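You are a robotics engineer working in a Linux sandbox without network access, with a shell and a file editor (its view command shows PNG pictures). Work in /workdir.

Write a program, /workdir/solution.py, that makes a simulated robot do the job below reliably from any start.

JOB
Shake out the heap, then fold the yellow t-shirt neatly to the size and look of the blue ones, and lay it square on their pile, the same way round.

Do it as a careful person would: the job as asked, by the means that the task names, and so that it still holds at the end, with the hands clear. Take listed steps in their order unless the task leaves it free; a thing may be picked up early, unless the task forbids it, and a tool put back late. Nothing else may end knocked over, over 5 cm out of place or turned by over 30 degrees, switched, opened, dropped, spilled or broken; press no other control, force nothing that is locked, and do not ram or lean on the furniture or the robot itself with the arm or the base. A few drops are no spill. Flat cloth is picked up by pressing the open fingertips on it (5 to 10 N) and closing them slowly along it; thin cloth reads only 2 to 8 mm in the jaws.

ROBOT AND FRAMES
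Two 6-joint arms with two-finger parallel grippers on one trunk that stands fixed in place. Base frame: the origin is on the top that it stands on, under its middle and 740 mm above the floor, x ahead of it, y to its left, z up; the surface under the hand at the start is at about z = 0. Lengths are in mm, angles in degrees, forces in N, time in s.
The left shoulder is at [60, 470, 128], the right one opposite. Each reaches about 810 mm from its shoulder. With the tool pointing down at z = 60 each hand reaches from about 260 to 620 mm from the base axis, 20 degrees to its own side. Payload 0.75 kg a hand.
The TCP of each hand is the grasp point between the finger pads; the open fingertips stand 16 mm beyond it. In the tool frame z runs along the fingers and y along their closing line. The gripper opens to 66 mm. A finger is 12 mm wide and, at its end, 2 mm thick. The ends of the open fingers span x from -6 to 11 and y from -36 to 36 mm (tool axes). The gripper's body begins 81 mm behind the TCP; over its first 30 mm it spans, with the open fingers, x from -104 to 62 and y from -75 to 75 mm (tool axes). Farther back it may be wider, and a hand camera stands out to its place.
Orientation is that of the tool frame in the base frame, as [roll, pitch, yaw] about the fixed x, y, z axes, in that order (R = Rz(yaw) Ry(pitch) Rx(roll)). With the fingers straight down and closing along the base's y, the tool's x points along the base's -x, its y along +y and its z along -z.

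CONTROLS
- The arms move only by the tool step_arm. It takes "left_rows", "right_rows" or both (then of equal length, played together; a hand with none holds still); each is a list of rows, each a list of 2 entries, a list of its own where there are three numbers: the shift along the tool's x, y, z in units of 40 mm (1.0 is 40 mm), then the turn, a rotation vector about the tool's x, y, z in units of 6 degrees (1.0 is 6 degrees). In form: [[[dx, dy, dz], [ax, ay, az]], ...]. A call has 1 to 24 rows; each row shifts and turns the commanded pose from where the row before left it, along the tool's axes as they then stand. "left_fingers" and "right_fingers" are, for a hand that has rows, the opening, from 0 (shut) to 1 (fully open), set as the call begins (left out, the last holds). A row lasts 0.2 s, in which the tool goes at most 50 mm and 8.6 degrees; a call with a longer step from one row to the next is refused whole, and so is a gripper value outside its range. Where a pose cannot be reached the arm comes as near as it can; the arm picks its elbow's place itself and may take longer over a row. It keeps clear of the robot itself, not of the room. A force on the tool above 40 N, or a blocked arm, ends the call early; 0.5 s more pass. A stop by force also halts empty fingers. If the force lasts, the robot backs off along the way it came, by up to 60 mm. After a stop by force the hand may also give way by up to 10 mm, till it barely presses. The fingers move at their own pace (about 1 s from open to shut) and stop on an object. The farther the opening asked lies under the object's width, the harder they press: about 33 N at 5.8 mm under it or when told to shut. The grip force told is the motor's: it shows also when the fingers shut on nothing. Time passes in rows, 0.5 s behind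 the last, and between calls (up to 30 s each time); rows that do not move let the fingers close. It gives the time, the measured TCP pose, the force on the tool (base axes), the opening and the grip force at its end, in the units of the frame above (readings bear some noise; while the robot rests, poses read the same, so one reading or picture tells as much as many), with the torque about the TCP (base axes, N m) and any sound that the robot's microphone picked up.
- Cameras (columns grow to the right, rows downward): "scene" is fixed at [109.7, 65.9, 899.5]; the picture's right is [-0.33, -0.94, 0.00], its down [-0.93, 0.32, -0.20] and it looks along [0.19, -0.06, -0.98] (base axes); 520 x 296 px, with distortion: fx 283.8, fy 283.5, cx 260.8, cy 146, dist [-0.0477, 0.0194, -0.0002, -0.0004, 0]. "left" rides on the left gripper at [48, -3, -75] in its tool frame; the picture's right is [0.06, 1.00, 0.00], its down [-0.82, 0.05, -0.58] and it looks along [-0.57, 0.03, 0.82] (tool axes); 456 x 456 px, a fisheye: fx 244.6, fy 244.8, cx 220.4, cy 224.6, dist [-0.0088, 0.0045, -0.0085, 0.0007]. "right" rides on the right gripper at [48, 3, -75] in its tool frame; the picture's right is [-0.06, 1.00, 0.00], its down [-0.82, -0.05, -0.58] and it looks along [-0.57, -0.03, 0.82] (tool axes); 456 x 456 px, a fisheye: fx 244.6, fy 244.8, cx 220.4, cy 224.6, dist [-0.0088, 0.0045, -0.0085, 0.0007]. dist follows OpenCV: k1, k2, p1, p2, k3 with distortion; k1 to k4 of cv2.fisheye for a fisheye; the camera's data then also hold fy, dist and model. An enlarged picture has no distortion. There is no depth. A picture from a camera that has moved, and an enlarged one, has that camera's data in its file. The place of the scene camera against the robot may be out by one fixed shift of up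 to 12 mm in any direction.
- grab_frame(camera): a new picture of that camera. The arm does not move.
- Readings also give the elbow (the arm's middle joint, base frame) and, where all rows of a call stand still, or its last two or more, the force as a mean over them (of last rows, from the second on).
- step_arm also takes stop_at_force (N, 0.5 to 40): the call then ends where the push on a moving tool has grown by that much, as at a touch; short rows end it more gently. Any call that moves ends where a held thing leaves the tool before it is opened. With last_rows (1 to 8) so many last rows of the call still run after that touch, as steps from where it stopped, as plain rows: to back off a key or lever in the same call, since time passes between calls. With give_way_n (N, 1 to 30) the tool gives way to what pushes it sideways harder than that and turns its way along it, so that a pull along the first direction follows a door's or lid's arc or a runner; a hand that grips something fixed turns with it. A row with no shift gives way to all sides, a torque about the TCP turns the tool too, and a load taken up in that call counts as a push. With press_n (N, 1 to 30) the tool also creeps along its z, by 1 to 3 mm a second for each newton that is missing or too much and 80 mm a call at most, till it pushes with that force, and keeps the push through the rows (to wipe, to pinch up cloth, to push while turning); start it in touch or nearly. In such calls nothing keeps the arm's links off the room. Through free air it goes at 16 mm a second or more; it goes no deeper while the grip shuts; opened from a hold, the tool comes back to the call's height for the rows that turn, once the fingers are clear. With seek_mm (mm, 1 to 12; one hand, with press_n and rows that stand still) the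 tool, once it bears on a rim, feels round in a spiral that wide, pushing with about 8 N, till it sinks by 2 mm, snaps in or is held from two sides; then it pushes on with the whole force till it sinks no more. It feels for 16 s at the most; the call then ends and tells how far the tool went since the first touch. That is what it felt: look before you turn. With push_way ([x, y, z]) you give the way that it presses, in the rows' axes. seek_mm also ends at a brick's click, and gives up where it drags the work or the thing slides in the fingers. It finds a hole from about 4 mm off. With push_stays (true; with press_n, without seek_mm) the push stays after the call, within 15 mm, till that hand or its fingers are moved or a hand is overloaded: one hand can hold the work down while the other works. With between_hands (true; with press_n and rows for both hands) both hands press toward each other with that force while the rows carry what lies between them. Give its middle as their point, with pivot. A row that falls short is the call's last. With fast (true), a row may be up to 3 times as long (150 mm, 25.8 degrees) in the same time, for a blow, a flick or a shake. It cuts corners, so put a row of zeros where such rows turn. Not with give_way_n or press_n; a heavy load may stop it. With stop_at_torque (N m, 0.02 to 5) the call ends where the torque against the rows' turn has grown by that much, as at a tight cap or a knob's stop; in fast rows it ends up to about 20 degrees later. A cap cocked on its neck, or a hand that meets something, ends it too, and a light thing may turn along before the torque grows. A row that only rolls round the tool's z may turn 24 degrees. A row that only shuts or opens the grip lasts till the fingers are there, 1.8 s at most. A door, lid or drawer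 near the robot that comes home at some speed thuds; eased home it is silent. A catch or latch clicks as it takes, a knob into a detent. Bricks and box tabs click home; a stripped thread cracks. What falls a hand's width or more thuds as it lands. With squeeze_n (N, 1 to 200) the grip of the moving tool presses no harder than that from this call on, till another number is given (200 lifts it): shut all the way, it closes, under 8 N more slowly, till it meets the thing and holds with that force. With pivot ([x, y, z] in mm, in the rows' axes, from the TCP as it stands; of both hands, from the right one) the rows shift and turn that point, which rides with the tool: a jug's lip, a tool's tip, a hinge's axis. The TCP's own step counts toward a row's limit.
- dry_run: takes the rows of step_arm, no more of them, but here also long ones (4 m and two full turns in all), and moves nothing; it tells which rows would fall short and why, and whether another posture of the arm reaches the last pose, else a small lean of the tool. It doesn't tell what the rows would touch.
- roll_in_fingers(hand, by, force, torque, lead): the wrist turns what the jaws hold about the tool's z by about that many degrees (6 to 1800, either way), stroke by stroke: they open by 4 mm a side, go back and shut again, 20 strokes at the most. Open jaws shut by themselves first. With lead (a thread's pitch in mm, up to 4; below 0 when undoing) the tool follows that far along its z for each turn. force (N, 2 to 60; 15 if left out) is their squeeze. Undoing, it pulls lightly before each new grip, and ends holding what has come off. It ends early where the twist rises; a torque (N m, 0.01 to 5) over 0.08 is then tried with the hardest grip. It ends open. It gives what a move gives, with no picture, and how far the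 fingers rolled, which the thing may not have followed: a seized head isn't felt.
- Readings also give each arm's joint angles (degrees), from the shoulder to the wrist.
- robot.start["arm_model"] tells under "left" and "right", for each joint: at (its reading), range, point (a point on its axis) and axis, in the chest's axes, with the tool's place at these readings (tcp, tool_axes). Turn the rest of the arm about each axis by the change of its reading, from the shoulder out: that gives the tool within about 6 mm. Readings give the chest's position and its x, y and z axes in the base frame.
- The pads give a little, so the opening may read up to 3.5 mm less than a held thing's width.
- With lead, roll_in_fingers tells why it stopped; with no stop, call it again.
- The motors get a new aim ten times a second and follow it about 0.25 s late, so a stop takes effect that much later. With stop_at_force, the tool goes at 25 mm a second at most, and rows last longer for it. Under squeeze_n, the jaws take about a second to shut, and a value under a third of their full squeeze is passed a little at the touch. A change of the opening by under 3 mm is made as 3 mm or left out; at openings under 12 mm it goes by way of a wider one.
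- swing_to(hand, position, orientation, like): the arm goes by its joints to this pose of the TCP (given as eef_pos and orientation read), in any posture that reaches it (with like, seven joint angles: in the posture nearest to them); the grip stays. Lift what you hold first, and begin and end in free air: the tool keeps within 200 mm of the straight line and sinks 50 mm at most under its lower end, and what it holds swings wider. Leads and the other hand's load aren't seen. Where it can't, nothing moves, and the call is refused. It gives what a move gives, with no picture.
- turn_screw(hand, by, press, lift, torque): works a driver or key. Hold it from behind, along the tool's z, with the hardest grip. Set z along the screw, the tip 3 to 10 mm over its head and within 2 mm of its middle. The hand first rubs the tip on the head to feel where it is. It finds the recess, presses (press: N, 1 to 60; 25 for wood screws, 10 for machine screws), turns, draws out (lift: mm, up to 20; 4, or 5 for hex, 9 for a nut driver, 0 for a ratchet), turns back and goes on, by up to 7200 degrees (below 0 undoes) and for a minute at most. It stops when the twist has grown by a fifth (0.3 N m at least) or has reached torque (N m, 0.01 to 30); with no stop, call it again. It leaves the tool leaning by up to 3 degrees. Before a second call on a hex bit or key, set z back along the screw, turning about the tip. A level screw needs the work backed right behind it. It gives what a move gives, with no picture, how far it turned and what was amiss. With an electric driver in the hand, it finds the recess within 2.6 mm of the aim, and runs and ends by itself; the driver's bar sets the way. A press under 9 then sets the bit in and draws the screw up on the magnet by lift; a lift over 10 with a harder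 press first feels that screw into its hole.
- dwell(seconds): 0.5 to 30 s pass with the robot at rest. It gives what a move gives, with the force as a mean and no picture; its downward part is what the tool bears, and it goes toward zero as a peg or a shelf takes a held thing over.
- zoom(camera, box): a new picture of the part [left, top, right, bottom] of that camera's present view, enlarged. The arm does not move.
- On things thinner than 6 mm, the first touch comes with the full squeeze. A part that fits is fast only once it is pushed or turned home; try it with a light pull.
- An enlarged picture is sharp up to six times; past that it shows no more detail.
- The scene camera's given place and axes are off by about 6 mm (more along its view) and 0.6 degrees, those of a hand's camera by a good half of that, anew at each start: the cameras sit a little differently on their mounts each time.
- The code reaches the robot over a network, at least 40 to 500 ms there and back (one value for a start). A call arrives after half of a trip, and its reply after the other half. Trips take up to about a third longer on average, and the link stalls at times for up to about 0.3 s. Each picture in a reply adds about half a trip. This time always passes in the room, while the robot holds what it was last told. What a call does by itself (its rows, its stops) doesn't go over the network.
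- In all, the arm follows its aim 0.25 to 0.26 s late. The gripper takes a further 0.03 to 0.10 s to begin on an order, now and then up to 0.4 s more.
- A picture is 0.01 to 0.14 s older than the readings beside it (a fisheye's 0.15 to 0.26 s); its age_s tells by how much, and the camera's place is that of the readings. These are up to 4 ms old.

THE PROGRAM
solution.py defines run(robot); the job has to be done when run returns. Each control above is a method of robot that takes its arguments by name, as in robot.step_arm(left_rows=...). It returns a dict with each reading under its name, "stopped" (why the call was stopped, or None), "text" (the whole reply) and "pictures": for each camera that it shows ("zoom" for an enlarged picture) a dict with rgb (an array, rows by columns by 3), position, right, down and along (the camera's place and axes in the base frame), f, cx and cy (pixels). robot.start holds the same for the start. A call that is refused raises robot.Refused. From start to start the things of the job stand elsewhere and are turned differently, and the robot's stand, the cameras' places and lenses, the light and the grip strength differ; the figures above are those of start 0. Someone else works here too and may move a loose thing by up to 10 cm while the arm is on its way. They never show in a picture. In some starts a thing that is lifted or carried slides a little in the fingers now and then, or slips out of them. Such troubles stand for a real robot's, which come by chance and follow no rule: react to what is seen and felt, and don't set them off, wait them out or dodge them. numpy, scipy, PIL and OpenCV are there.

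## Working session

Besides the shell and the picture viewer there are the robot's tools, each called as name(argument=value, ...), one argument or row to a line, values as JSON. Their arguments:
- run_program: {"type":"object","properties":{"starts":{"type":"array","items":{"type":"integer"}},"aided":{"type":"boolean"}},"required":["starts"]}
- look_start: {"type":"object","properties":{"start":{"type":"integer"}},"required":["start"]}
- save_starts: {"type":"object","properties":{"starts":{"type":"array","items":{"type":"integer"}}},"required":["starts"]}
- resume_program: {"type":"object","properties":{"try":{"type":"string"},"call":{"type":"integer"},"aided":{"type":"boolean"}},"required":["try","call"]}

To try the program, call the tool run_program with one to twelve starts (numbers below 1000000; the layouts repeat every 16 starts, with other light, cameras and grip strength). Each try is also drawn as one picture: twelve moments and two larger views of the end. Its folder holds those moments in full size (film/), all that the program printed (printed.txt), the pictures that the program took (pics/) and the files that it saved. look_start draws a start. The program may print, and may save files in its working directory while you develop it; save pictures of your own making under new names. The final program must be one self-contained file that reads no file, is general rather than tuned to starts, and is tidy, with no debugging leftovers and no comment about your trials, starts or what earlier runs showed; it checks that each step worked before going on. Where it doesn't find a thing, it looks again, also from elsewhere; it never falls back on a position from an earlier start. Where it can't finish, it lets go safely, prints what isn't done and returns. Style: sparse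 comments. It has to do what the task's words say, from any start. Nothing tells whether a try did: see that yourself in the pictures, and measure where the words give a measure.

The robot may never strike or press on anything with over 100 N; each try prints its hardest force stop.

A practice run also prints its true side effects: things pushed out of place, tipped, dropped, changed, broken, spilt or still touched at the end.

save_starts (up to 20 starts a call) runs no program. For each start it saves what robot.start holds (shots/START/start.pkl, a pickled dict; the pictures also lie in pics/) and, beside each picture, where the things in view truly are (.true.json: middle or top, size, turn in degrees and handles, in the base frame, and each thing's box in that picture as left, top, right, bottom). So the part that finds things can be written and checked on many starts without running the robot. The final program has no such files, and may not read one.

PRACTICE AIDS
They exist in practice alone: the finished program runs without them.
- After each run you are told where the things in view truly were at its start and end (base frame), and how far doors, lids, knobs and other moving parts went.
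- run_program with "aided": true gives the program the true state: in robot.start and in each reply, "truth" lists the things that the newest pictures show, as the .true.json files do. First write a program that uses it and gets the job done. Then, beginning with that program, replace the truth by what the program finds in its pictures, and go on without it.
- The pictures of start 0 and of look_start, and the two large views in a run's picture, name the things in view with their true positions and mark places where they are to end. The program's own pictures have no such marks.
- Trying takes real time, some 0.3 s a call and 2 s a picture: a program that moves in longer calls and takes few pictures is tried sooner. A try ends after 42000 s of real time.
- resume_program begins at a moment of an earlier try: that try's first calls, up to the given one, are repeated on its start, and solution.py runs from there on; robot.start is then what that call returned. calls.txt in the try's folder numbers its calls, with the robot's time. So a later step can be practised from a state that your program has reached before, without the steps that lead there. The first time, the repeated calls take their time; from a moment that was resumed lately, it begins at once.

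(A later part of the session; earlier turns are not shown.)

View /workdir/tmp/m.png

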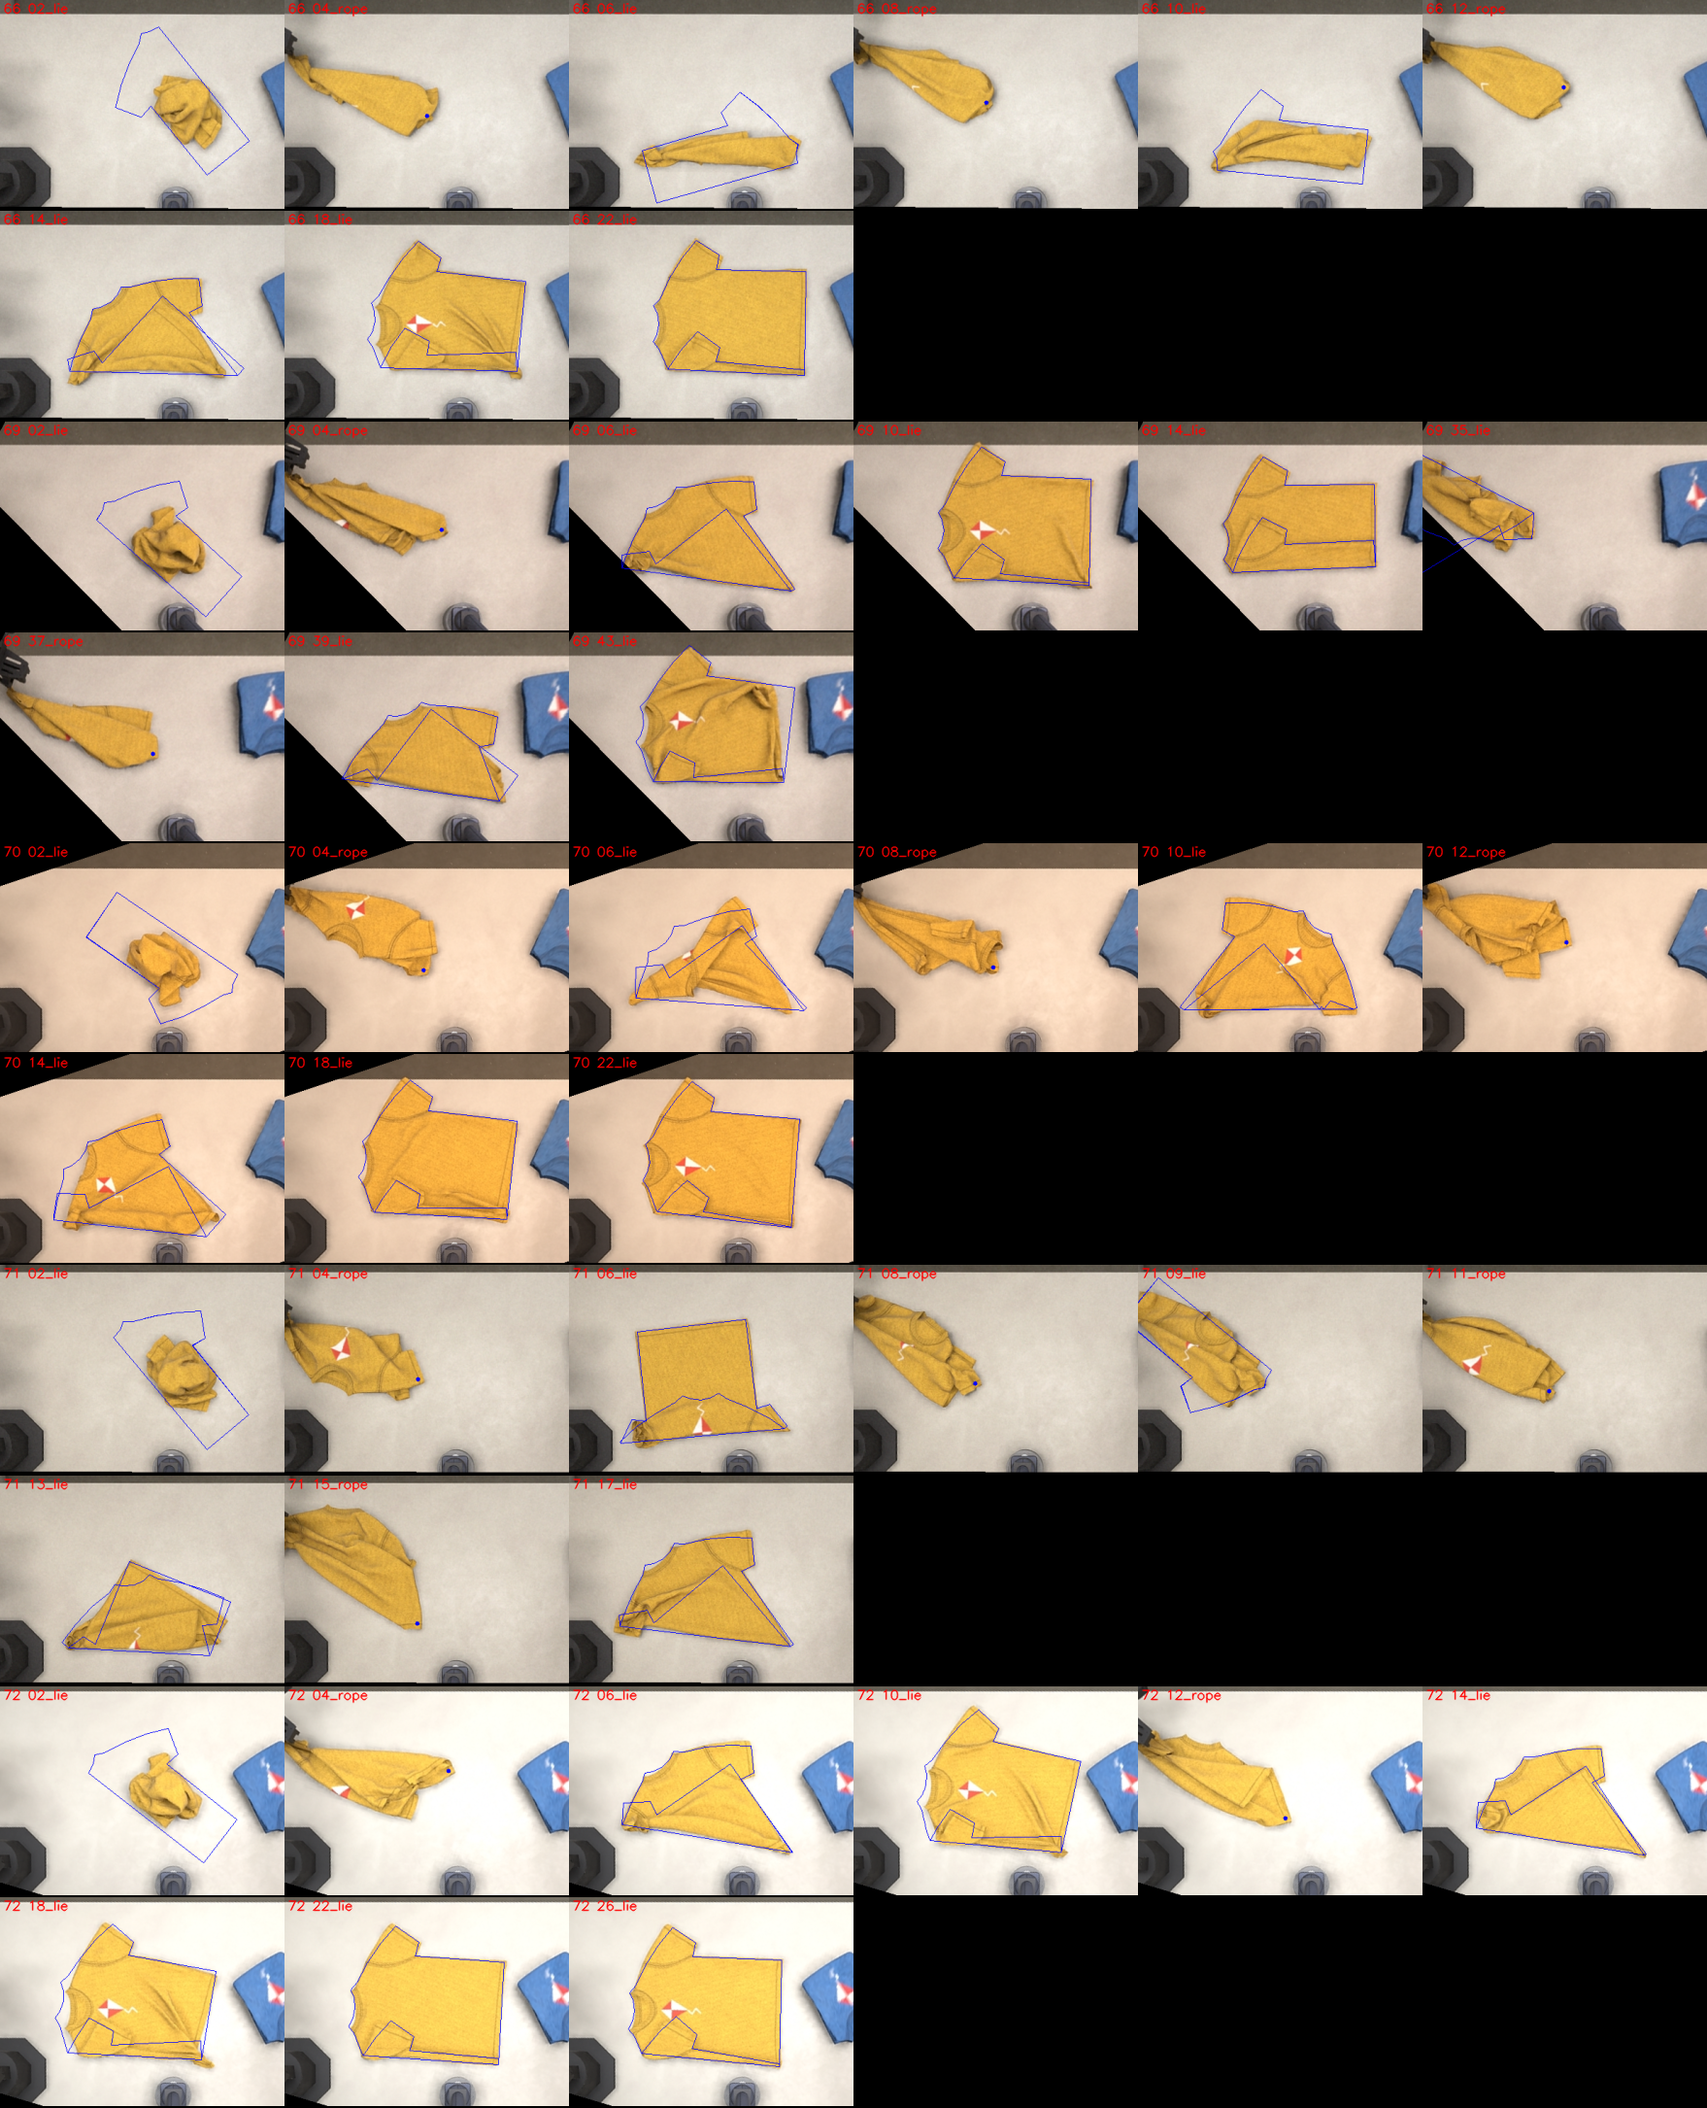

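```bash
cd /workdir; wc -l src/*; cat src/a_head.py src/b_arms.py
```

```text
   42 src/a_head.py
  170 src/b_arms.py
  104 src/c_view.py
  116 src/d_shirt.py
   60 src/d_tpile.py
  236 src/e_hands.py
  171 src/e_open.py
   80 src/f_fold.py
  205 src/g_stack.py
   82 src/h_job.py
 1266 total
"""Shake out a heaped yellow t-shirt, fold it like the blue ones and lay it on their pile.

Lengths are in mm and angles in degrees, in the base frame. Places of a hand are those of its fingertips.
"""
import cv2
import numpy as np
from scipy import ndimage, optimize, stats
from scipy.spatial.transform import Rotation

HANDS = ("left", "right")
SIDES = {"left": 1, "right": -1}
TIME_LIMIT = 1000.0


class Setback(Exception):
    """A step did not work; the hands let go and the robot looks again."""


class Miss(Setback):
    """A grip did not come about, and the shirt lies undisturbed."""


def unit(v):
    v = np.asarray(v, float)
    return v / (np.linalg.norm(v) + 1e-9)


def heading(v):
    return np.degrees(np.arctan2(v[1], v[0]))


def along(angle):
    return np.array([np.cos(np.radians(angle)), np.sin(np.radians(angle))])


def wrap(angle, period=360.0):
    return (angle + period / 2) % period - period / 2


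def distance(a, b):
    return float(np.linalg.norm(np.asarray(a)[:2] - np.asarray(b)[:2]))


# ---------------------------------------------------------------- arms

SHOULDER = {"left": np.array([60.0, 470.0, 128.0]), "right": np.array([60.0, -470.0, 128.0])}
UPPER_ARM, FOREARM, WRIST_TO_TIP, TCP_TO_TIP = 306.0, 300.0, 216.0, 16.0
LONGEST_SPAN = 588.0
ROW_TURN, ROLL_RANGE = 8.2, 167.0
UPRIGHT = dict.fromkeys(HANDS, (0.0, 0.0))
PARK = {"left": (270.0, 500.0, 170.0), "right": (270.0, -500.0, 210.0)}


def bearing(hand, tips):
    d = np.asarray(tips, float)[..., :2] - SHOULDER[hand][:2]
    return np.degrees(np.arctan2(d[..., 1], d[..., 0]))


def free_yaw(hand, place, angle):
    """The angle as a yaw within the wrist's range at that place."""
    return float(bearing(hand, place) + wrap(angle - bearing(hand, place)))


def tool_axis(leans):
    """The fingers' direction for a lean: a level vector that points where the tips point, its length in degrees."""
    angle = np.linalg.norm(leans, axis=-1, keepdims=True) + 1e-9
    return np.concatenate([leans / angle * np.sin(np.radians(angle)), -np.cos(np.radians(angle))], axis=-1)


def posture(hand, tips, axis):
    """Shoulder-to-wrist length, the upper arm's rise and the forearm's direction for these fingertips."""
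    wrist = tips - SHOULDER[hand] - WRIST_TO_TIP * axis
    out, span = np.linalg.norm(wrist[..., :2], axis=-1), np.linalg.norm(wrist, axis=-1)
    cosine = (UPPER_ARM ** 2 + span ** 2 - FOREARM ** 2) / (2 * UPPER_ARM * span)
    rise = np.arctan2(wrist[..., 2], out) + np.arccos(np.clip(cosine, -1, 1))
    elbow = UPPER_ARM * np.concatenate([wrist[..., :2] * (np.cos(rise) / out)[..., None], np.sin(rise)[..., None]], -1)
    return span, np.degrees(rise), (wrist - elbow) / FOREARM


def reaching_leans(hand, tips, wanted=(0.0, 0.0)):
    """The wanted leans, with as much outward lean added as each place needs; NaN where none reaches it."""
    tips = np.atleast_2d(tips)
    leans = np.reshape(wanted, (-1, 1, 2)) + np.arange(131.0)[:, None] * along(bearing(hand, tips)).T[:, None]
    axis = tool_axis(leans)
    span, rise, forearm = posture(hand, tips[:, None], axis)
    ok = (span < LONGEST_SPAN) & (rise > 13) & (np.sum(forearm * axis, axis=-1) > -0.45)
    return np.where(ok.any(1)[:, None], leans[np.arange(len(tips)), ok.argmax(1)], np.nan)


def tool_poses(hand, tips, leans, yaws, twists):
    """TCP places and tool rotations for rows of fingertip places, leans, yaws and small extra turns."""
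    out, toward, axis = bearing(hand, tips), np.degrees(np.arctan2(leans[:, 1], leans[:, 0])), tool_axis(leans)

    def turned(yaw):
        return Rotation.from_euler("ZYZ", np.c_[toward, 180 - np.linalg.norm(leans, axis=1), toward - yaw], degrees=True)

    hinge, closing = np.cross(posture(hand, tips, axis)[2], axis), turned(out).apply([0, 1, 0])
    roll = np.degrees(np.arctan2(np.sum(np.cross(hinge, closing) * axis, axis=1), np.sum(hinge * closing, axis=1)))
    middle = out + np.clip(wrap(roll, 180), -60, 60)
    turns = Rotation.from_rotvec(twists) * turned(np.clip(yaws, middle - ROLL_RANGE, middle + ROLL_RANGE))
    return tips - turns.apply([0, 0, TCP_TO_TIP]), turns


class Arms:
    """Moves the fingertips along ways given in the scene camera's frame."""

    def __init__(self, robot):
        self.robot = robot
        self.readings = dict(robot.start)
        self.offset = {h: np.zeros(3) for h in HANDS}
        self.command = {h: self.pose(h) for h in HANDS}
        self.yaw = {h: heading(-self.pose(h)[1].apply([1, 0, 0])) for h in HANDS}
        self.lean = {h: np.zeros(2) for h in HANDS}

    def pose(self, hand):
        return (np.array(self.readings[hand + "_eef_pos"], float),
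                Rotation.from_euler("xyz", self.readings[hand + "_orientation"], degrees=True))

    def tip(self, hand, commanded=False):
        tcp, turn = self.command[hand] if commanded else self.pose(hand)
        return tcp + turn.apply([0, 0, TCP_TO_TIP]) - self.offset[hand]

    def lag(self, hand):
        """How far the soft joints leave the fingertips behind their command."""
        return self.tip(hand, True) - self.tip(hand)

    def width(self, hand):
        return self.readings[hand + "_grip_width"]

    def clock(self):
        return self.readings["time_s"]

    def play(self, poses, fingers=None, **options):
        count = len(next(iter(poses.values())))
        for first in range(0, count, 24):
            call = dict(options)
            for hand, path in poses.items():
                call[hand + "_rows"] = [self._row(hand, *pose) for pose in path[first:first + 24]]
                if fingers is not None:
                    call[hand + "_fingers"] = fingers
            try:
                reply = self.robot.step_arm(**call)
            except self.robot.Refused as refusal:
                reply = {"stopped": f"refused: {refusal}"}
            self.readings.update(reply)
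            trouble = reply["stopped"] or next((k for k in reply if "out of reach" in k), None)
            for hand in poses:
                if trouble or "press_n" in options or np.linalg.norm(self.lag(hand)) > 40:
                    self.command[hand] = self.pose(hand)
            if trouble:
                raise Setback(trouble)

    def _row(self, hand, tcp, turn):
        last_tcp, last_turn = self.command[hand]
        self.command[hand] = (tcp, turn)
        return [(last_turn.inv().apply(tcp - last_tcp) / 40).tolist(),
                ((last_turn.inv() * turn).as_rotvec(degrees=True) / 6).tolist()]

    def stay(self, hands, rows=1, fingers=None, **options):
        self.play({h: [self.command[h]] * rows for h in hands}, fingers, **options)

    def move(self, ways, yaws=None, fingers=None, pace=48.0, rest=0, leans=None, **options):
        """Take each hand through its list of places, in step, turning it to its yaw on the way."""
        ways = {h: np.vstack([self.tip(h, True), way]) + self.offset[h] for h, way in ways.items()}
        legs = np.max([np.linalg.norm(np.diff(way, axis=0), axis=1) for way in ways.values()], axis=0)
        knots = np.r_[0, np.cumsum(legs + 0.01)]
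        share = np.linspace(0, 1, int(knots[-1] / 6) + 20)
        tracks, effort = {}, 1e-6
        for hand, way in ways.items():
            tips = np.stack([np.interp(share * knots[-1], knots, column) for column in way.T], axis=1)
            out = tips[:, :2] - SHOULDER[hand][:2]
            nearest = np.interp(tips[:, 2:], (0, 120, 260), (202, 175, 130))
            tips[:, :2] += out * np.maximum(nearest / np.linalg.norm(out, axis=1, keepdims=True) - 1, 0)
            tips[0] = way[0]
            wanted = np.asarray((leans or self.lean)[hand], float)
            lean = reaching_leans(hand, tips, self.lean[hand] + np.outer(share, wanted - self.lean[hand]))
            beyond = np.isnan(lean[:, 0])
            if beyond[len(beyond) // 4:].any():
                raise Setback(f"the {hand} hand cannot reach {way[-1].round()}")
            lean[beyond] = lean[~beyond][0]
            yaw = self.yaw[hand] + share * ((yaws or self.yaw)[hand] - self.yaw[hand])
            first = tool_poses(hand, tips[:1], lean[:1], yaw[:1], np.zeros((1, 3)))[1][0]
            twists = np.outer(1 - share, (self.command[hand][1] * first.inv()).as_rotvec())
            tracks[hand] = np.c_[tips, lean, yaw, twists]
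            tcps, turns = tool_poses(hand, tips, lean, yaw, twists)
            effort = np.maximum(effort, np.linalg.norm(np.diff(tcps, axis=0), axis=1) / pace)
            effort = np.maximum(effort, np.degrees((turns[:-1].inv() * turns[1:]).magnitude()) / ROW_TURN)
        effort = np.r_[0, np.cumsum(effort)]
        marks = np.r_[np.linspace(0, effort[-1], int(effort[-1]) + 2)[1:], [effort[-1]] * rest]
        poses = {}
        for hand, track in tracks.items():
            rows = np.stack([np.interp(marks, effort, column) for column in track.T], axis=1)
            tcps, turns = tool_poses(hand, rows[:, :3], rows[:, 3:5], rows[:, 5], rows[:, 6:])
            poses[hand] = [(tcps[i], turns[i]) for i in range(len(marks))]
            self.yaw[hand] = rows[-1, 5]
            self.lean[hand] = np.asarray((leans or self.lean)[hand], float)
        self.play(poses, fingers, **options)

    def shake(self, hands, stroke):
        swings = (0.8, 1.0, 0.2, 0.0, 0.8, 1.0, 0.2, 0.0, 0.0)
        self.play({h: [(self.command[h][0] + k * np.asarray(stroke), self.command[h][1]) for k in swings]
                   for h in hands}, fast=True)

    def park(self, hands=HANDS):
        ways = {}
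        for hand in hands:
            x, y, z = self.tip(hand)
            if distance((x, y), PARK[hand]) > 30:
                ways[hand] = [(x, y, max(z, 110)), PARK[hand]]
        if ways:
            self.move(ways, {"left": -30.0, "right": 30.0}, leans=UPRIGHT)
```

```bash
cd /workdir; cat src/c_view.py src/d_shirt.py
```

```text
# ---------------------------------------------------------------- pictures

CELL = 2.0
WORK_AREA = (-20, 580, -320, 500)


def around(place, half):
    return place[0] - half, place[0] + half, place[1] - half, place[1] + half


def project(picture, points):
    """Pixels of base-frame points, and whether each lies in the picture."""
    d = np.asarray(points, float) - np.asarray(picture["position"])
    x, y, z = (d @ np.asarray(picture[axis]) for axis in ("right", "down", "along"))
    k = picture.get("dist")
    if picture.get("model") == "fisheye":
        r = np.hypot(x, y) + 1e-9
        angle = np.arctan2(r, z)
        scale = angle * np.polyval([*k[::-1], 1], angle ** 2) / r
        u, v, seen = x * scale, y * scale, angle < 0.98
    else:
        u, v = x / np.maximum(z, 1), y / np.maximum(z, 1)
        r2 = u * u + v * v
        seen = r2 < 2.5
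        if k is not None and len(k):
            scale = 1 + k[0] * r2 + k[1] * r2 ** 2 + k[4] * r2 ** 3
            u, v = (u * scale + 2 * k[2] * u * v + k[3] * (r2 + 2 * u * u),
                    v * scale + k[2] * (r2 + 2 * v * v) + 2 * k[3] * u * v)
    u, v = u * picture["f"] + picture["cx"], v * picture.get("fy", picture["f"]) + picture["cy"]
    rows, columns = picture["rgb"].shape[:2]
    return u, v, seen & (u > 1) & (v > 1) & (u < columns - 2) & (v < rows - 2)


def largest_part(mask):
    labels, count = ndimage.label(mask)
    if not count:
        return mask
    return ndimage.binary_fill_holes(labels == np.bincount(labels[mask]).argmax())


def paint(polygons, shape, origin, cell):
    image = np.zeros(shape, "u1")
    for polygon in polygons:
        cv2.fillPoly(image, [((polygon - origin) / cell * 16)[:, ::-1].round().astype("i4")], 1, shift=4)
    return image > 0


def overlap(a, b):
    return np.count_nonzero(a & b) / max(np.count_nonzero(a | b), 1)


def climb(score, values, steps, rounds):
    """The best score near the given values, and the values that give it."""
    simplex = np.asarray(values, float) + np.vstack([np.zeros(len(steps)), np.diag(steps)])
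    found = optimize.minimize(lambda v: -score(v), simplex[0], method="Nelder-Mead",
                              options={"initial_simplex": simplex, "maxfev": rounds})
    return -found.fun, found.x


class TopView:
    """A picture laid onto a level plane; cell (i, j) lies at origin + CELL * (i, j)."""

    def __init__(self, picture, area=WORK_AREA, height=4.0):
        self.origin = np.array([area[0], area[2]], float)
        self.camera, self.height = np.asarray(picture["position"], float), height
        x, y = np.meshgrid(np.arange(area[0], area[1], CELL), np.arange(area[2], area[3], CELL), indexing="ij")
        self.places = np.stack([x, y], axis=-1)
        self.points = np.dstack([x, y, np.full_like(x, height)])
        u, v, self.seen = project(picture, self.points)
        self.rgb = cv2.remap(picture["rgb"], u.astype("f4"), v.astype("f4"), cv2.INTER_LINEAR)
        self.rgb[~self.seen] = 0

    def colour(self, hues, saturation):
        hue, sat, value = cv2.split(cv2.cvtColor(cv2.GaussianBlur(self.rgb, (3, 3), 0), cv2.COLOR_RGB2HSV))
        return (hue >= hues[0]) & (hue <= hues[1]) & (sat > saturation) & (value > 35) & self.seen

    def yellow(self):
        return largest_part(self.colour((13, 32), 112) | self.red())

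    def red(self):
        return self.colour((0, 8), 110) | self.colour((172, 180), 110)

    def blue(self):
        return largest_part(self.colour((98, 118), 75))

    def shown_at(self, places, height):
        """Where places at another height show in this view."""
        return self.camera[:2] + (places - self.camera[:2]) * (self.camera[2] - self.height) / (self.camera[2] - height)

    def at(self, image, places, outside=0.0):
        cells = (np.asarray(places, float) - self.origin) / CELL
        return ndimage.map_coordinates(image.astype("f4"), np.moveaxis(cells, -1, 0), order=1, cval=outside)


def view_past_fingers(picture, tcp, turn, area, height):
    """The top view from a hand's camera, without what the fingers hide."""
    view = TopView(picture, area, height)
    camera = turn.inv().apply(np.asarray(picture["position"]) - tcp)
    rays = (view.points - tcp) @ turn.as_matrix() - camera
    x, y, _ = np.moveaxis(camera + rays * (TCP_TO_TIP - camera[2]) / np.maximum(rays[..., 2:], 1), -1, 0)
    view.seen &= x > 15 - 0.3 * np.maximum(np.abs(y) - 30, 0)
    return view


# ---------------------------------------------------------------- the shirt's shape

# Half of the flat shirt's outline as (across, down from the collar's tips).
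HALF = np.array([(0, 16), (30, 11), (52, 0), (74, 18), (132, 45), (190, 80), (242, 120), (201, 188), (160, 180),
                 (157, 437)], float)
OUTLINE = np.vstack([HALF[1:], HALF[::-1] * (-1, 1)])
SLEEVE_TIP, HEM_CORNER, PRINT = HALF[6], HALF[9], np.array([0.0, 110.0])


def clip_polygon(polygon, heights):
    """The part of a polygon whose corners' heights are below zero."""
    after, next_heights = np.roll(polygon, -1, axis=0), np.roll(heights, -1)
    cuts = polygon + (after - polygon) * (heights / (heights - next_heights + 1e-9))[:, None]
    keep = np.stack([heights <= 0, heights * next_heights < 0], axis=1)
    return np.stack([polygon, cuts], axis=1)[keep]


class Lie:
    """How the shirt lies: the place and heading of its middle, and one straight fold or none."""

    MIDDLE = np.array([0.0, 220.0])

    def __init__(self, x, y, angle, fold_angle, fold_distance):
        self.values = np.array([x, y, angle, fold_angle, fold_distance])
        self.middle = self.values[:2]
        self.across, self.down = along(angle - 90), along(angle)
        self.normal = along(fold_angle)
        self.far = 1 if self.across[0] > 0 else -1
        self.fit = 0.0

    def beyond_fold(self, points):
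        return (np.asarray(points, float) - self.MIDDLE) @ self.normal - self.values[4]

    def place(self, points):
        """Where points of the flat shirt lie on the table."""
        points = np.asarray(points, float)
        folded = points - self.MIDDLE - 2 * np.maximum(self.beyond_fold(points), 0)[..., None] * self.normal
        return self.middle + folded @ np.array([self.across, self.down])

    def locate(self, places):
        """Where places on the table lie on the shirt's unfolded part."""
        return (np.asarray(places, float) - self.middle) @ np.array([self.across, self.down]).T + self.MIDDLE

    def is_clear(self, point):
        """Whether no distant part of the shirt lies over or under this point."""
        beyond = self.beyond_fold(point)
        twin = point - 2 * beyond * self.normal
        return abs(beyond) < 40 or cv2.pointPolygonTest(OUTLINE.astype("f4"), twin.tolist(), True) < -8

    def parts(self):
        heights = self.beyond_fold(OUTLINE)
        return [self.place(p) for p in (clip_polygon(OUTLINE, heights), clip_polygon(OUTLINE, -heights)) if len(p) > 2]


def fit_lie(view, cloth):
    """The lie whose outline covers the seen cloth best; its fit is the shared area over the joint one."""
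    centre = view.places[cloth].mean(0)

    def refine(values, step, rounds):
        real, seen = cloth[::step, ::step], view.seen[::step, ::step]
        return climb(lambda v: overlap(paint(Lie(*v).parts(), real.shape, view.origin, CELL * step) & seen, real),
                     values, np.array([14, 14, 5, 6, 12]) * step / 3, rounds)

    folds = [(a, d) for a in range(0, 360, 12) for d in (0, 25, 50, 80, 110, 140)] + [(0, 400)]
    angles = np.arange(0, 360, 8)
    turns = np.array([(along(a - 90), along(a)) for a in angles])
    known = ndimage.uniform_filter(np.where(view.seen, cloth, 0.5), 5)
    guesses = []
    for fold in folds:
        points = np.argwhere(paint(Lie(0, 0, 90, *fold).parts(), (56, 56), -420, 15)) * 15.0 - 420
        middle = points.mean(0)
        shared = view.at(known, centre + (points - middle) @ turns).sum(1) * 15 ** 2
        best = shared.argmax()
        joint = len(points) * 15 ** 2 + cloth.sum() * CELL ** 2 - shared[best]
        guesses.append((shared[best] / joint, [*centre - middle @ turns[best], angles[best], *fold]))

    ranked = sorted(guesses, key=lambda g: -g[0])[:14]
    ranked = sorted((refine(v, 3, 110) for _, v in ranked), key=lambda g: -g[0])[:3]
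    fit, values = max((refine(v, 1, 160) for _, v in ranked), key=lambda g: g[0])
    lie = Lie(*values)
    lie.fit = fit
    return lie


class Band:
    """The partly folded shirt, measured from its outline; its way leads from the collar to the other end."""

    def __init__(self, points, way):
        self.points, self.way = points, way
        for _ in range(2):
            self.way = unit(self.middle(self.length() - 45) - self.middle(70))

    def length(self):
        return np.ptp(self.points @ self.way)

    def sides(self, depth, span=20):
        """Both side edges at a depth from the collar's tips."""
        down, across = self.points @ self.way, along(heading(self.way) + 90)
        near = np.abs(down - down.min() - depth) < span
        if not near.any():
            raise Setback("the shirt is not folded into a band")
        return self.way * (down.min() + depth) + np.outer(np.percentile(self.points[near] @ across, (1, 99)), across)

    def middle(self, depth):
        return self.sides(depth).mean(0)

    def width(self, depth):
        return distance(*self.sides(depth)) + 4

    def bulge(self):
        """How far anything sticks out beyond the straight run of either side."""
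        depths = np.arange(55, self.length() - 25, 8)
        edges = np.array([self.sides(d, 5) for d in depths]) @ along(heading(self.way) + 90) * (-1, 1)
        rests = [edge - stats.theilslopes(edge, depths)[0] * depths for edge in edges.T]
        return max(rest.max() - np.median(rest) for rest in rests)
```

```bash
cd /workdir; cat src/d_tpile.py src/e_hands.py
```

```text
# ---------------------------------------------------------------- the pile's shape

PILE_LENGTH, PILE_WIDTH, PILE_HEIGHT = 229.0, 189.0, 42.0
PACKET_TOP = PILE_HEIGHT + 18
PILE_AREA = (60, 560, -640, 80)
# Half of a folded blue shirt's outline as (ahead of its middle, to the side); the collar is at the back.
PILE_HALF = np.array([(-98, 0), (-102, 28), (-114, 48), (-100, 64), (-94, 82), (-70, 89), (95, 86), (108, 72),
                      (111, 0)], float)
PILE_OUTLINE = np.vstack([PILE_HALF, PILE_HALF[::-1] * (1, -1)])
# The ways in which the pile can be pushed, against its heading, and how far from its middle the fingers then touch it.
PUSH_REACH = {0: 112.0, 90: 98.0, 180: 115.0, 270: 99.0}
RUN_UP = 55.0


class Pile:
    """Where the pile lies; it heads from its collar to its fold."""

    def __init__(self, x, y, angle):
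        self.middle, self.angle = np.array([x, y]), angle
        self.ahead, self.side = along(angle), along(angle + 90)
        self.fit = self.share_seen = 0.0

    def place(self, points):
        return self.middle + np.asarray(points, float) @ np.array([self.ahead, self.side])

    def locate(self, places):
        return (np.asarray(places, float) - self.middle) @ np.array([self.ahead, self.side]).T

    def gap(self, place):
        """How far a place lies outside the pile; below zero within it."""
        return -cv2.pointPolygonTest(PILE_OUTLINE.astype("f4"), self.locate(place).tolist(), True)

    def silhouette(self, view, cover=None):
        """What the pile hides in a view; the cover is the outline of a shirt on top of it."""
        layers = [view.shown_at(self.place(PILE_OUTLINE), height) for height in (6, 21, PILE_HEIGHT - 8)]
        if cover is not None:
            layers.append(view.shown_at(self.place(cover), PACKET_TOP))
        return paint(layers, view.seen.shape, view.origin, CELL)

    def pushed(self, way, length, turn):
        return Pile(*self.middle + length * along(self.angle + way + turn / 2), self.angle + turn)


def fit_pile(view, angles, cover=None):
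    """The pile whose silhouette matches the view best; its fit is 0 where too little of it shows."""
    mask = view.blue() if cover is None else view.blue() | view.yellow()
    if mask.sum() * CELL ** 2 < 6000:
        return Pile(0, 0, 0)
    x, y = view.places[mask].mean(0)

    def score(values):
        return overlap(Pile(*values).silhouette(view, cover) & view.seen, mask)

    rough = [climb(score, (x, y, angle), (20, 20, 12), 60) for angle in angles]
    fit, values = climb(score, max(rough, key=lambda r: r[0] + 0.03 * along(r[1][2])[0])[1], (4, 4, 3), 120)
    pile = Pile(*values[:2], wrap(values[2]))
    pile.fit, pile.share_seen = fit, view.seen[pile.silhouette(view, cover)].mean()
    return pile


# ---------------------------------------------------------------- handling cloth

OPENING = 0.6
PRESS, LIGHT_PRESS = 6.0, 3.0
HOVER = 34.0
MAST_CLEARANCE = 165.0


def grip_yaw(hand, place, wanted):
    """The yaw nearest to the wanted one at which both fingertips lie level and the hand clears the mast."""
    out = float(bearing(hand, place))
    if not np.linalg.norm(reaching_leans(hand, [*place, 8.0])) < 4:
        return out
    if np.linalg.norm(place) < MAST_CLEARANCE:
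        wanted = heading(place) + wrap(wanted - heading(place), 180)
        return out + np.clip(wrap(wanted - out), -150, 150)
    return out + wrap(wanted - out, 180)


class Grip:
    """Where the open fingertips come down, how the hand stands and sweeps, and the least thickness that it must get."""

    def __init__(self, place, yaw, lean, sweep, least):
        self.place, self.yaw, self.lean, self.sweep, self.least = place, yaw, lean, sweep, least


def ridge(hand, place, way, least=1.4):
    """A grip that pinches up a ridge of cloth, along the way if the hand can turn so."""
    return Grip(place, grip_yaw(hand, place, way), np.zeros(2), np.zeros(2), least)


def scoop(hand, edge, inward, yaw, lean, opening=OPENING, least=1.4):
    """A grip on all layers at an edge: the outer finger comes down beside them and sweeps in beneath."""
    half = 33 * opening
    place = edge + inward * (half - 14)
    outward = along(yaw) * np.sign(along(yaw) @ along(bearing(hand, place)))
    leans = lean + np.outer(np.arange(55), outward)
    lacking = np.linalg.norm(reaching_leans(hand, [(*place, 14)] * len(leans), leans) - leans, axis=1)
    return Grip(place, free_yaw(hand, place, yaw), leans[np.argmax(lacking < 0.5)], inward * half, least)


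def register(seen_by_hand, scene, cloth, place):
    """The shift that, with a slight turn, lays the hand's view on the scene camera's, and how well they then agree."""
    span = 20
    weight = np.exp(-np.sum((seen_by_hand.places - place) ** 2, axis=-1) / (2 * 65.0 ** 2)) * seen_by_hand.seen
    patch = (np.where(seen_by_hand.yellow(), 1, -1) * weight).astype("f4")
    cells = np.moveaxis(np.indices(np.add(patch.shape, 2 * span)), 0, -1) - span
    shifts = CELL * cells[:2 * span + 1, :2 * span + 1]
    matches = []
    for turn in range(-9, 10):
        axes = np.array([along(turn), along(turn + 90)])
        known = scene.at(np.where(cloth, 1, -1) * scene.seen, place + (seen_by_hand.origin + CELL * cells - place) @ axes)
        shared = cv2.matchTemplate(known, patch, cv2.TM_CCORR)
        possible = cv2.matchTemplate(np.abs(known), np.abs(patch), cv2.TM_CCORR)
        score = shared - 0.9 * possible - 0.06 * np.sum(shifts ** 2, axis=-1) - 0.5 * turn ** 2
        best = np.unravel_index(score.argmax(), score.shape)
        matches.append((score[best], shifts[best] @ axes, shared[best] / (possible[best] + 1)))
    return max(matches, key=lambda match: match[0])[1:]


def has_moved(before, after):
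    """Whether a mask now covers much that lay well outside it."""
    return np.count_nonzero(after & (ndimage.distance_transform_edt(~before) * CELL > 10)) * CELL ** 2 > 1200


class Handler:
    """Looks at the shirt, pinches it and lets it go."""

    def __init__(self, robot):
        self.robot = robot
        self.arms = Arms(robot)
        self.scene = self.cloth = self.pile = None
        self.misses = 0
        self.whole = robot.grab_frame(camera="scene")["pictures"]["scene"]
        for hand in HANDS:
            self.arms.offset[hand][2] = 3.0

    def scene_view(self, area=WORK_AREA, height=4.0):
        """The top view from an enlarged scene picture of the area."""
        u, v, _ = project(self.whole, [(x, y, height) for x in area[:2] for y in area[2:]])
        rows, columns = self.whole["rgb"].shape[:2]
        box = np.clip([u.min(), v.min(), u.max(), v.max()], 0, [columns, rows] * 2).astype(int).tolist()
        return TopView(self.robot.zoom(camera="scene", box=box)["pictures"]["zoom"], area, height)

    def hand_view(self, hand, area, height):
        picture = dict(self.robot.grab_frame(camera=hand)["pictures"][hand])
        picture["position"] = np.asarray(picture["position"]) - self.arms.offset[hand]
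        tcp, turn = self.arms.pose(hand)
        return view_past_fingers(picture, tcp - self.arms.offset[hand], turn, area, height)

    def view_from_above(self, hand, place, yaw, area, height):
        self.arms.move({hand: [(*place, 350)]}, {hand: yaw}, leans=UPRIGHT, rest=2)
        view = self.hand_view(hand, area, height)
        self.arms.park([hand])
        return view

    def wide_view(self, hand, place, area, height):
        """The scene camera's top view, completed by what a hand sees from high above a place."""
        extra = self.view_from_above(hand, place, 0.0, area, height)
        view = self.scene_view(area, height)
        view.rgb[~view.seen] = extra.rgb[~view.seen]
        view.seen |= extra.seen
        return view

    def look(self, height=4.0, area=WORK_AREA):
        """Find the yellow shirt; gives the places that it covers."""
        self.scene = self.scene_view(area, height)
        for place in ((250, 250), (420, 300)):
            if self.scene.yellow().sum() * CELL ** 2 < 9000 and self.arms.width("left") > 12:
                self.scene = self.wide_view("left", place, area, height)
        self.cloth = self.scene.yellow()
        if self.cloth.sum() * CELL ** 2 < 6000:
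            raise Setback("the yellow shirt is not in sight")
        return self.scene.places[self.cloth]

    def complete(self, outlines):
        """Take the shirt to lie within these outlines wherever the scene camera cannot see."""
        self.cloth |= paint(outlines, self.cloth.shape, self.scene.origin, CELL) & ~self.scene.seen
        self.scene.seen[:] = True
        return self.scene.places[self.cloth]

    def inside(self, place, depth=17.0):
        """The place that lies so deep in the cloth from its outline nearest to the given place."""
        points = self.scene.places[self.cloth]
        edge = points[np.linalg.norm(points - place, axis=1).argmin()]
        return edge + depth * unit(points[np.linalg.norm(points - edge, axis=1) < 45].mean(0) - edge)

    def edge_along(self, start, way):
        """Where a line from a place in the cloth first leaves it."""
        steps = np.arange(300.0)
        return start + way * steps[np.argmin(self.scene.at(self.cloth, start + np.outer(steps, way)) > 0.5)]

    def can_pinch(self, hand, place):
        return (205 < distance(place, SHOULDER[hand]) < 700 and np.linalg.norm(place) > 115 and 60 < place[0] < 490
                and self.pile.gap(place) > 50)

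    def sight(self, hand, place, height):
        """Correct the hand's offset by what its camera sees around the place."""
        view = self.hand_view(hand, around(place, 130), height)
        shift, agreement = register(view, self.scene, self.cloth, place)
        log("sight", hand, place.round(), shift, round(agreement, 3), self.arms.offset[hand].round(1), view=view)
        if agreement < 0.9 or np.linalg.norm(shift) > 14:
            if has_moved(self.cloth, self.scene_view(height=self.scene.height).yellow()):
                raise Miss("the shirt has been moved")
        if agreement > 0.85:
            self.arms.offset[hand][:2] -= shift

    def pinch(self, grips, opening=OPENING, floor=0.0, height=0.0, travel=100.0):
        """Take hold of cloth of some height on a firm floor, each hand with its grip."""
        arms, ways = self.arms, {}
        for hand, grip in grips.items():
            beyond = grip.place + 20 * along(grip.yaw)
            x, y, z = arms.tip(hand)
            ways[hand] = [(x, y, max(z, floor + travel - 30)), (*beyond, floor + travel),
                          (*beyond, floor + height + HOVER)]
        arms.move(ways, {h: grip.yaw for h, grip in grips.items()}, opening, rest=1,
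                  leans={h: grip.lean for h, grip in grips.items()})
        for hand, grip in grips.items():
            self.sight(hand, grip.place, floor + height + 4)
        aims = {h: grip.place + arms.lag(h)[:2] for h, grip in grips.items()}
        arms.move({h: [(*aim, floor + height + 24), (*aim, floor + height / 2 + 9)] for h, aim in aims.items()}, pace=14)
        self.touch_down(grips)
        scoops = {h: grip.sweep for h, grip in grips.items() if grip.sweep.any()}
        ridges = {h: grip.sweep for h, grip in grips.items() if h not in scoops}
        if not floor:
            for hand in ridges:
                arms.offset[hand][2] += np.clip(arms.tip(hand)[2], -8, 8) / 2
        if scoops:
            self.close(scoops, 0.0, LIGHT_PRESS)
        if ridges:
            self.close(ridges, 0.11, PRESS)
            arms.stay(ridges, 2, 0.0)
        for hand, grip in grips.items():
            if not self.holds(hand) or (arms.width(hand) < grip.least and self.misses < 2):
                raise Miss(f"the {hand} hand has not got all the cloth")

    def touch_down(self, hands):
        arms = self.arms
        for rows in (4, 3, 3, 4):
            before = {h: arms.tip(h)[2] for h in hands}
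            arms.stay(hands, rows, press_n=PRESS)
            if all(arms.readings[h + "_force"][2] > PRESS + 2 or before[h] - arms.tip(h)[2] < 2 for h in hands):
                return

    def close(self, sweeps, opening, push):
        arms = self.arms
        try:
            arms.play({h: [(arms.command[h][0] + np.r_[sweep * part, 0], arms.command[h][1])
                           for part in (0.3, 0.6, 0.85, 1, 1)] for h, sweep in sweeps.items()}, opening, press_n=push)
        except Setback:
            arms.stay(sweeps, 4, 0.0)

    def holds(self, hand):
        return 0.6 < self.arms.width(hand) < 14

    def check_hold(self, hands):
        for hand in hands:
            if not self.holds(hand):
                raise Setback(f"the {hand} hand has lost the cloth")

    def release(self, sweeps, opening):
        """Let go and brush the held edge flat."""
        self.check_hold(sweeps)
        self.arms.stay(sweeps, 2, opening)
        tips = {h: self.arms.tip(h, True) + (*sweep, 2) for h, sweep in sweeps.items()}
        self.arms.move({h: [tip, tip + (*np.multiply(sweeps[h], 0.3), 45)] for h, tip in tips.items()}, pace=30)

    def let_go(self, hands=HANDS):
        """Set down on the table whatever the hands hold, open them and draw them back."""
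        arms = self.arms
        for _ in range(4):
            try:
                tips = {h: arms.tip(h) for h in hands if self.holds(h)}
                if any(tip[2] > 90 or tip[0] > 490 for tip in tips.values()):
                    arms.park([h for h in hands if h not in tips])
                    shift = (290, 60) - np.mean(list(tips.values()), axis=0)[:2]
                    arms.move({h: [(*tip[:2] + shift, z) for z in (max(tip[2], 200), 70)] for h, tip in tips.items()})
                arms.stay(hands, 2, OPENING)
                return arms.park(hands)
            except Setback as trouble:
                print("While letting go:", trouble)

    def persist(self, step, hands=HANDS):
        """Carry out a step, anew where its grip misses."""
        try:
            for self.misses in range(4):
                try:
                    return step()
                except Miss as miss:
                    print("Gripping again:", miss); log("SETBACK", miss)
                    self.let_go(hands)
        finally:
            self.misses = 0
        raise Setback("the grip keeps missing")
```

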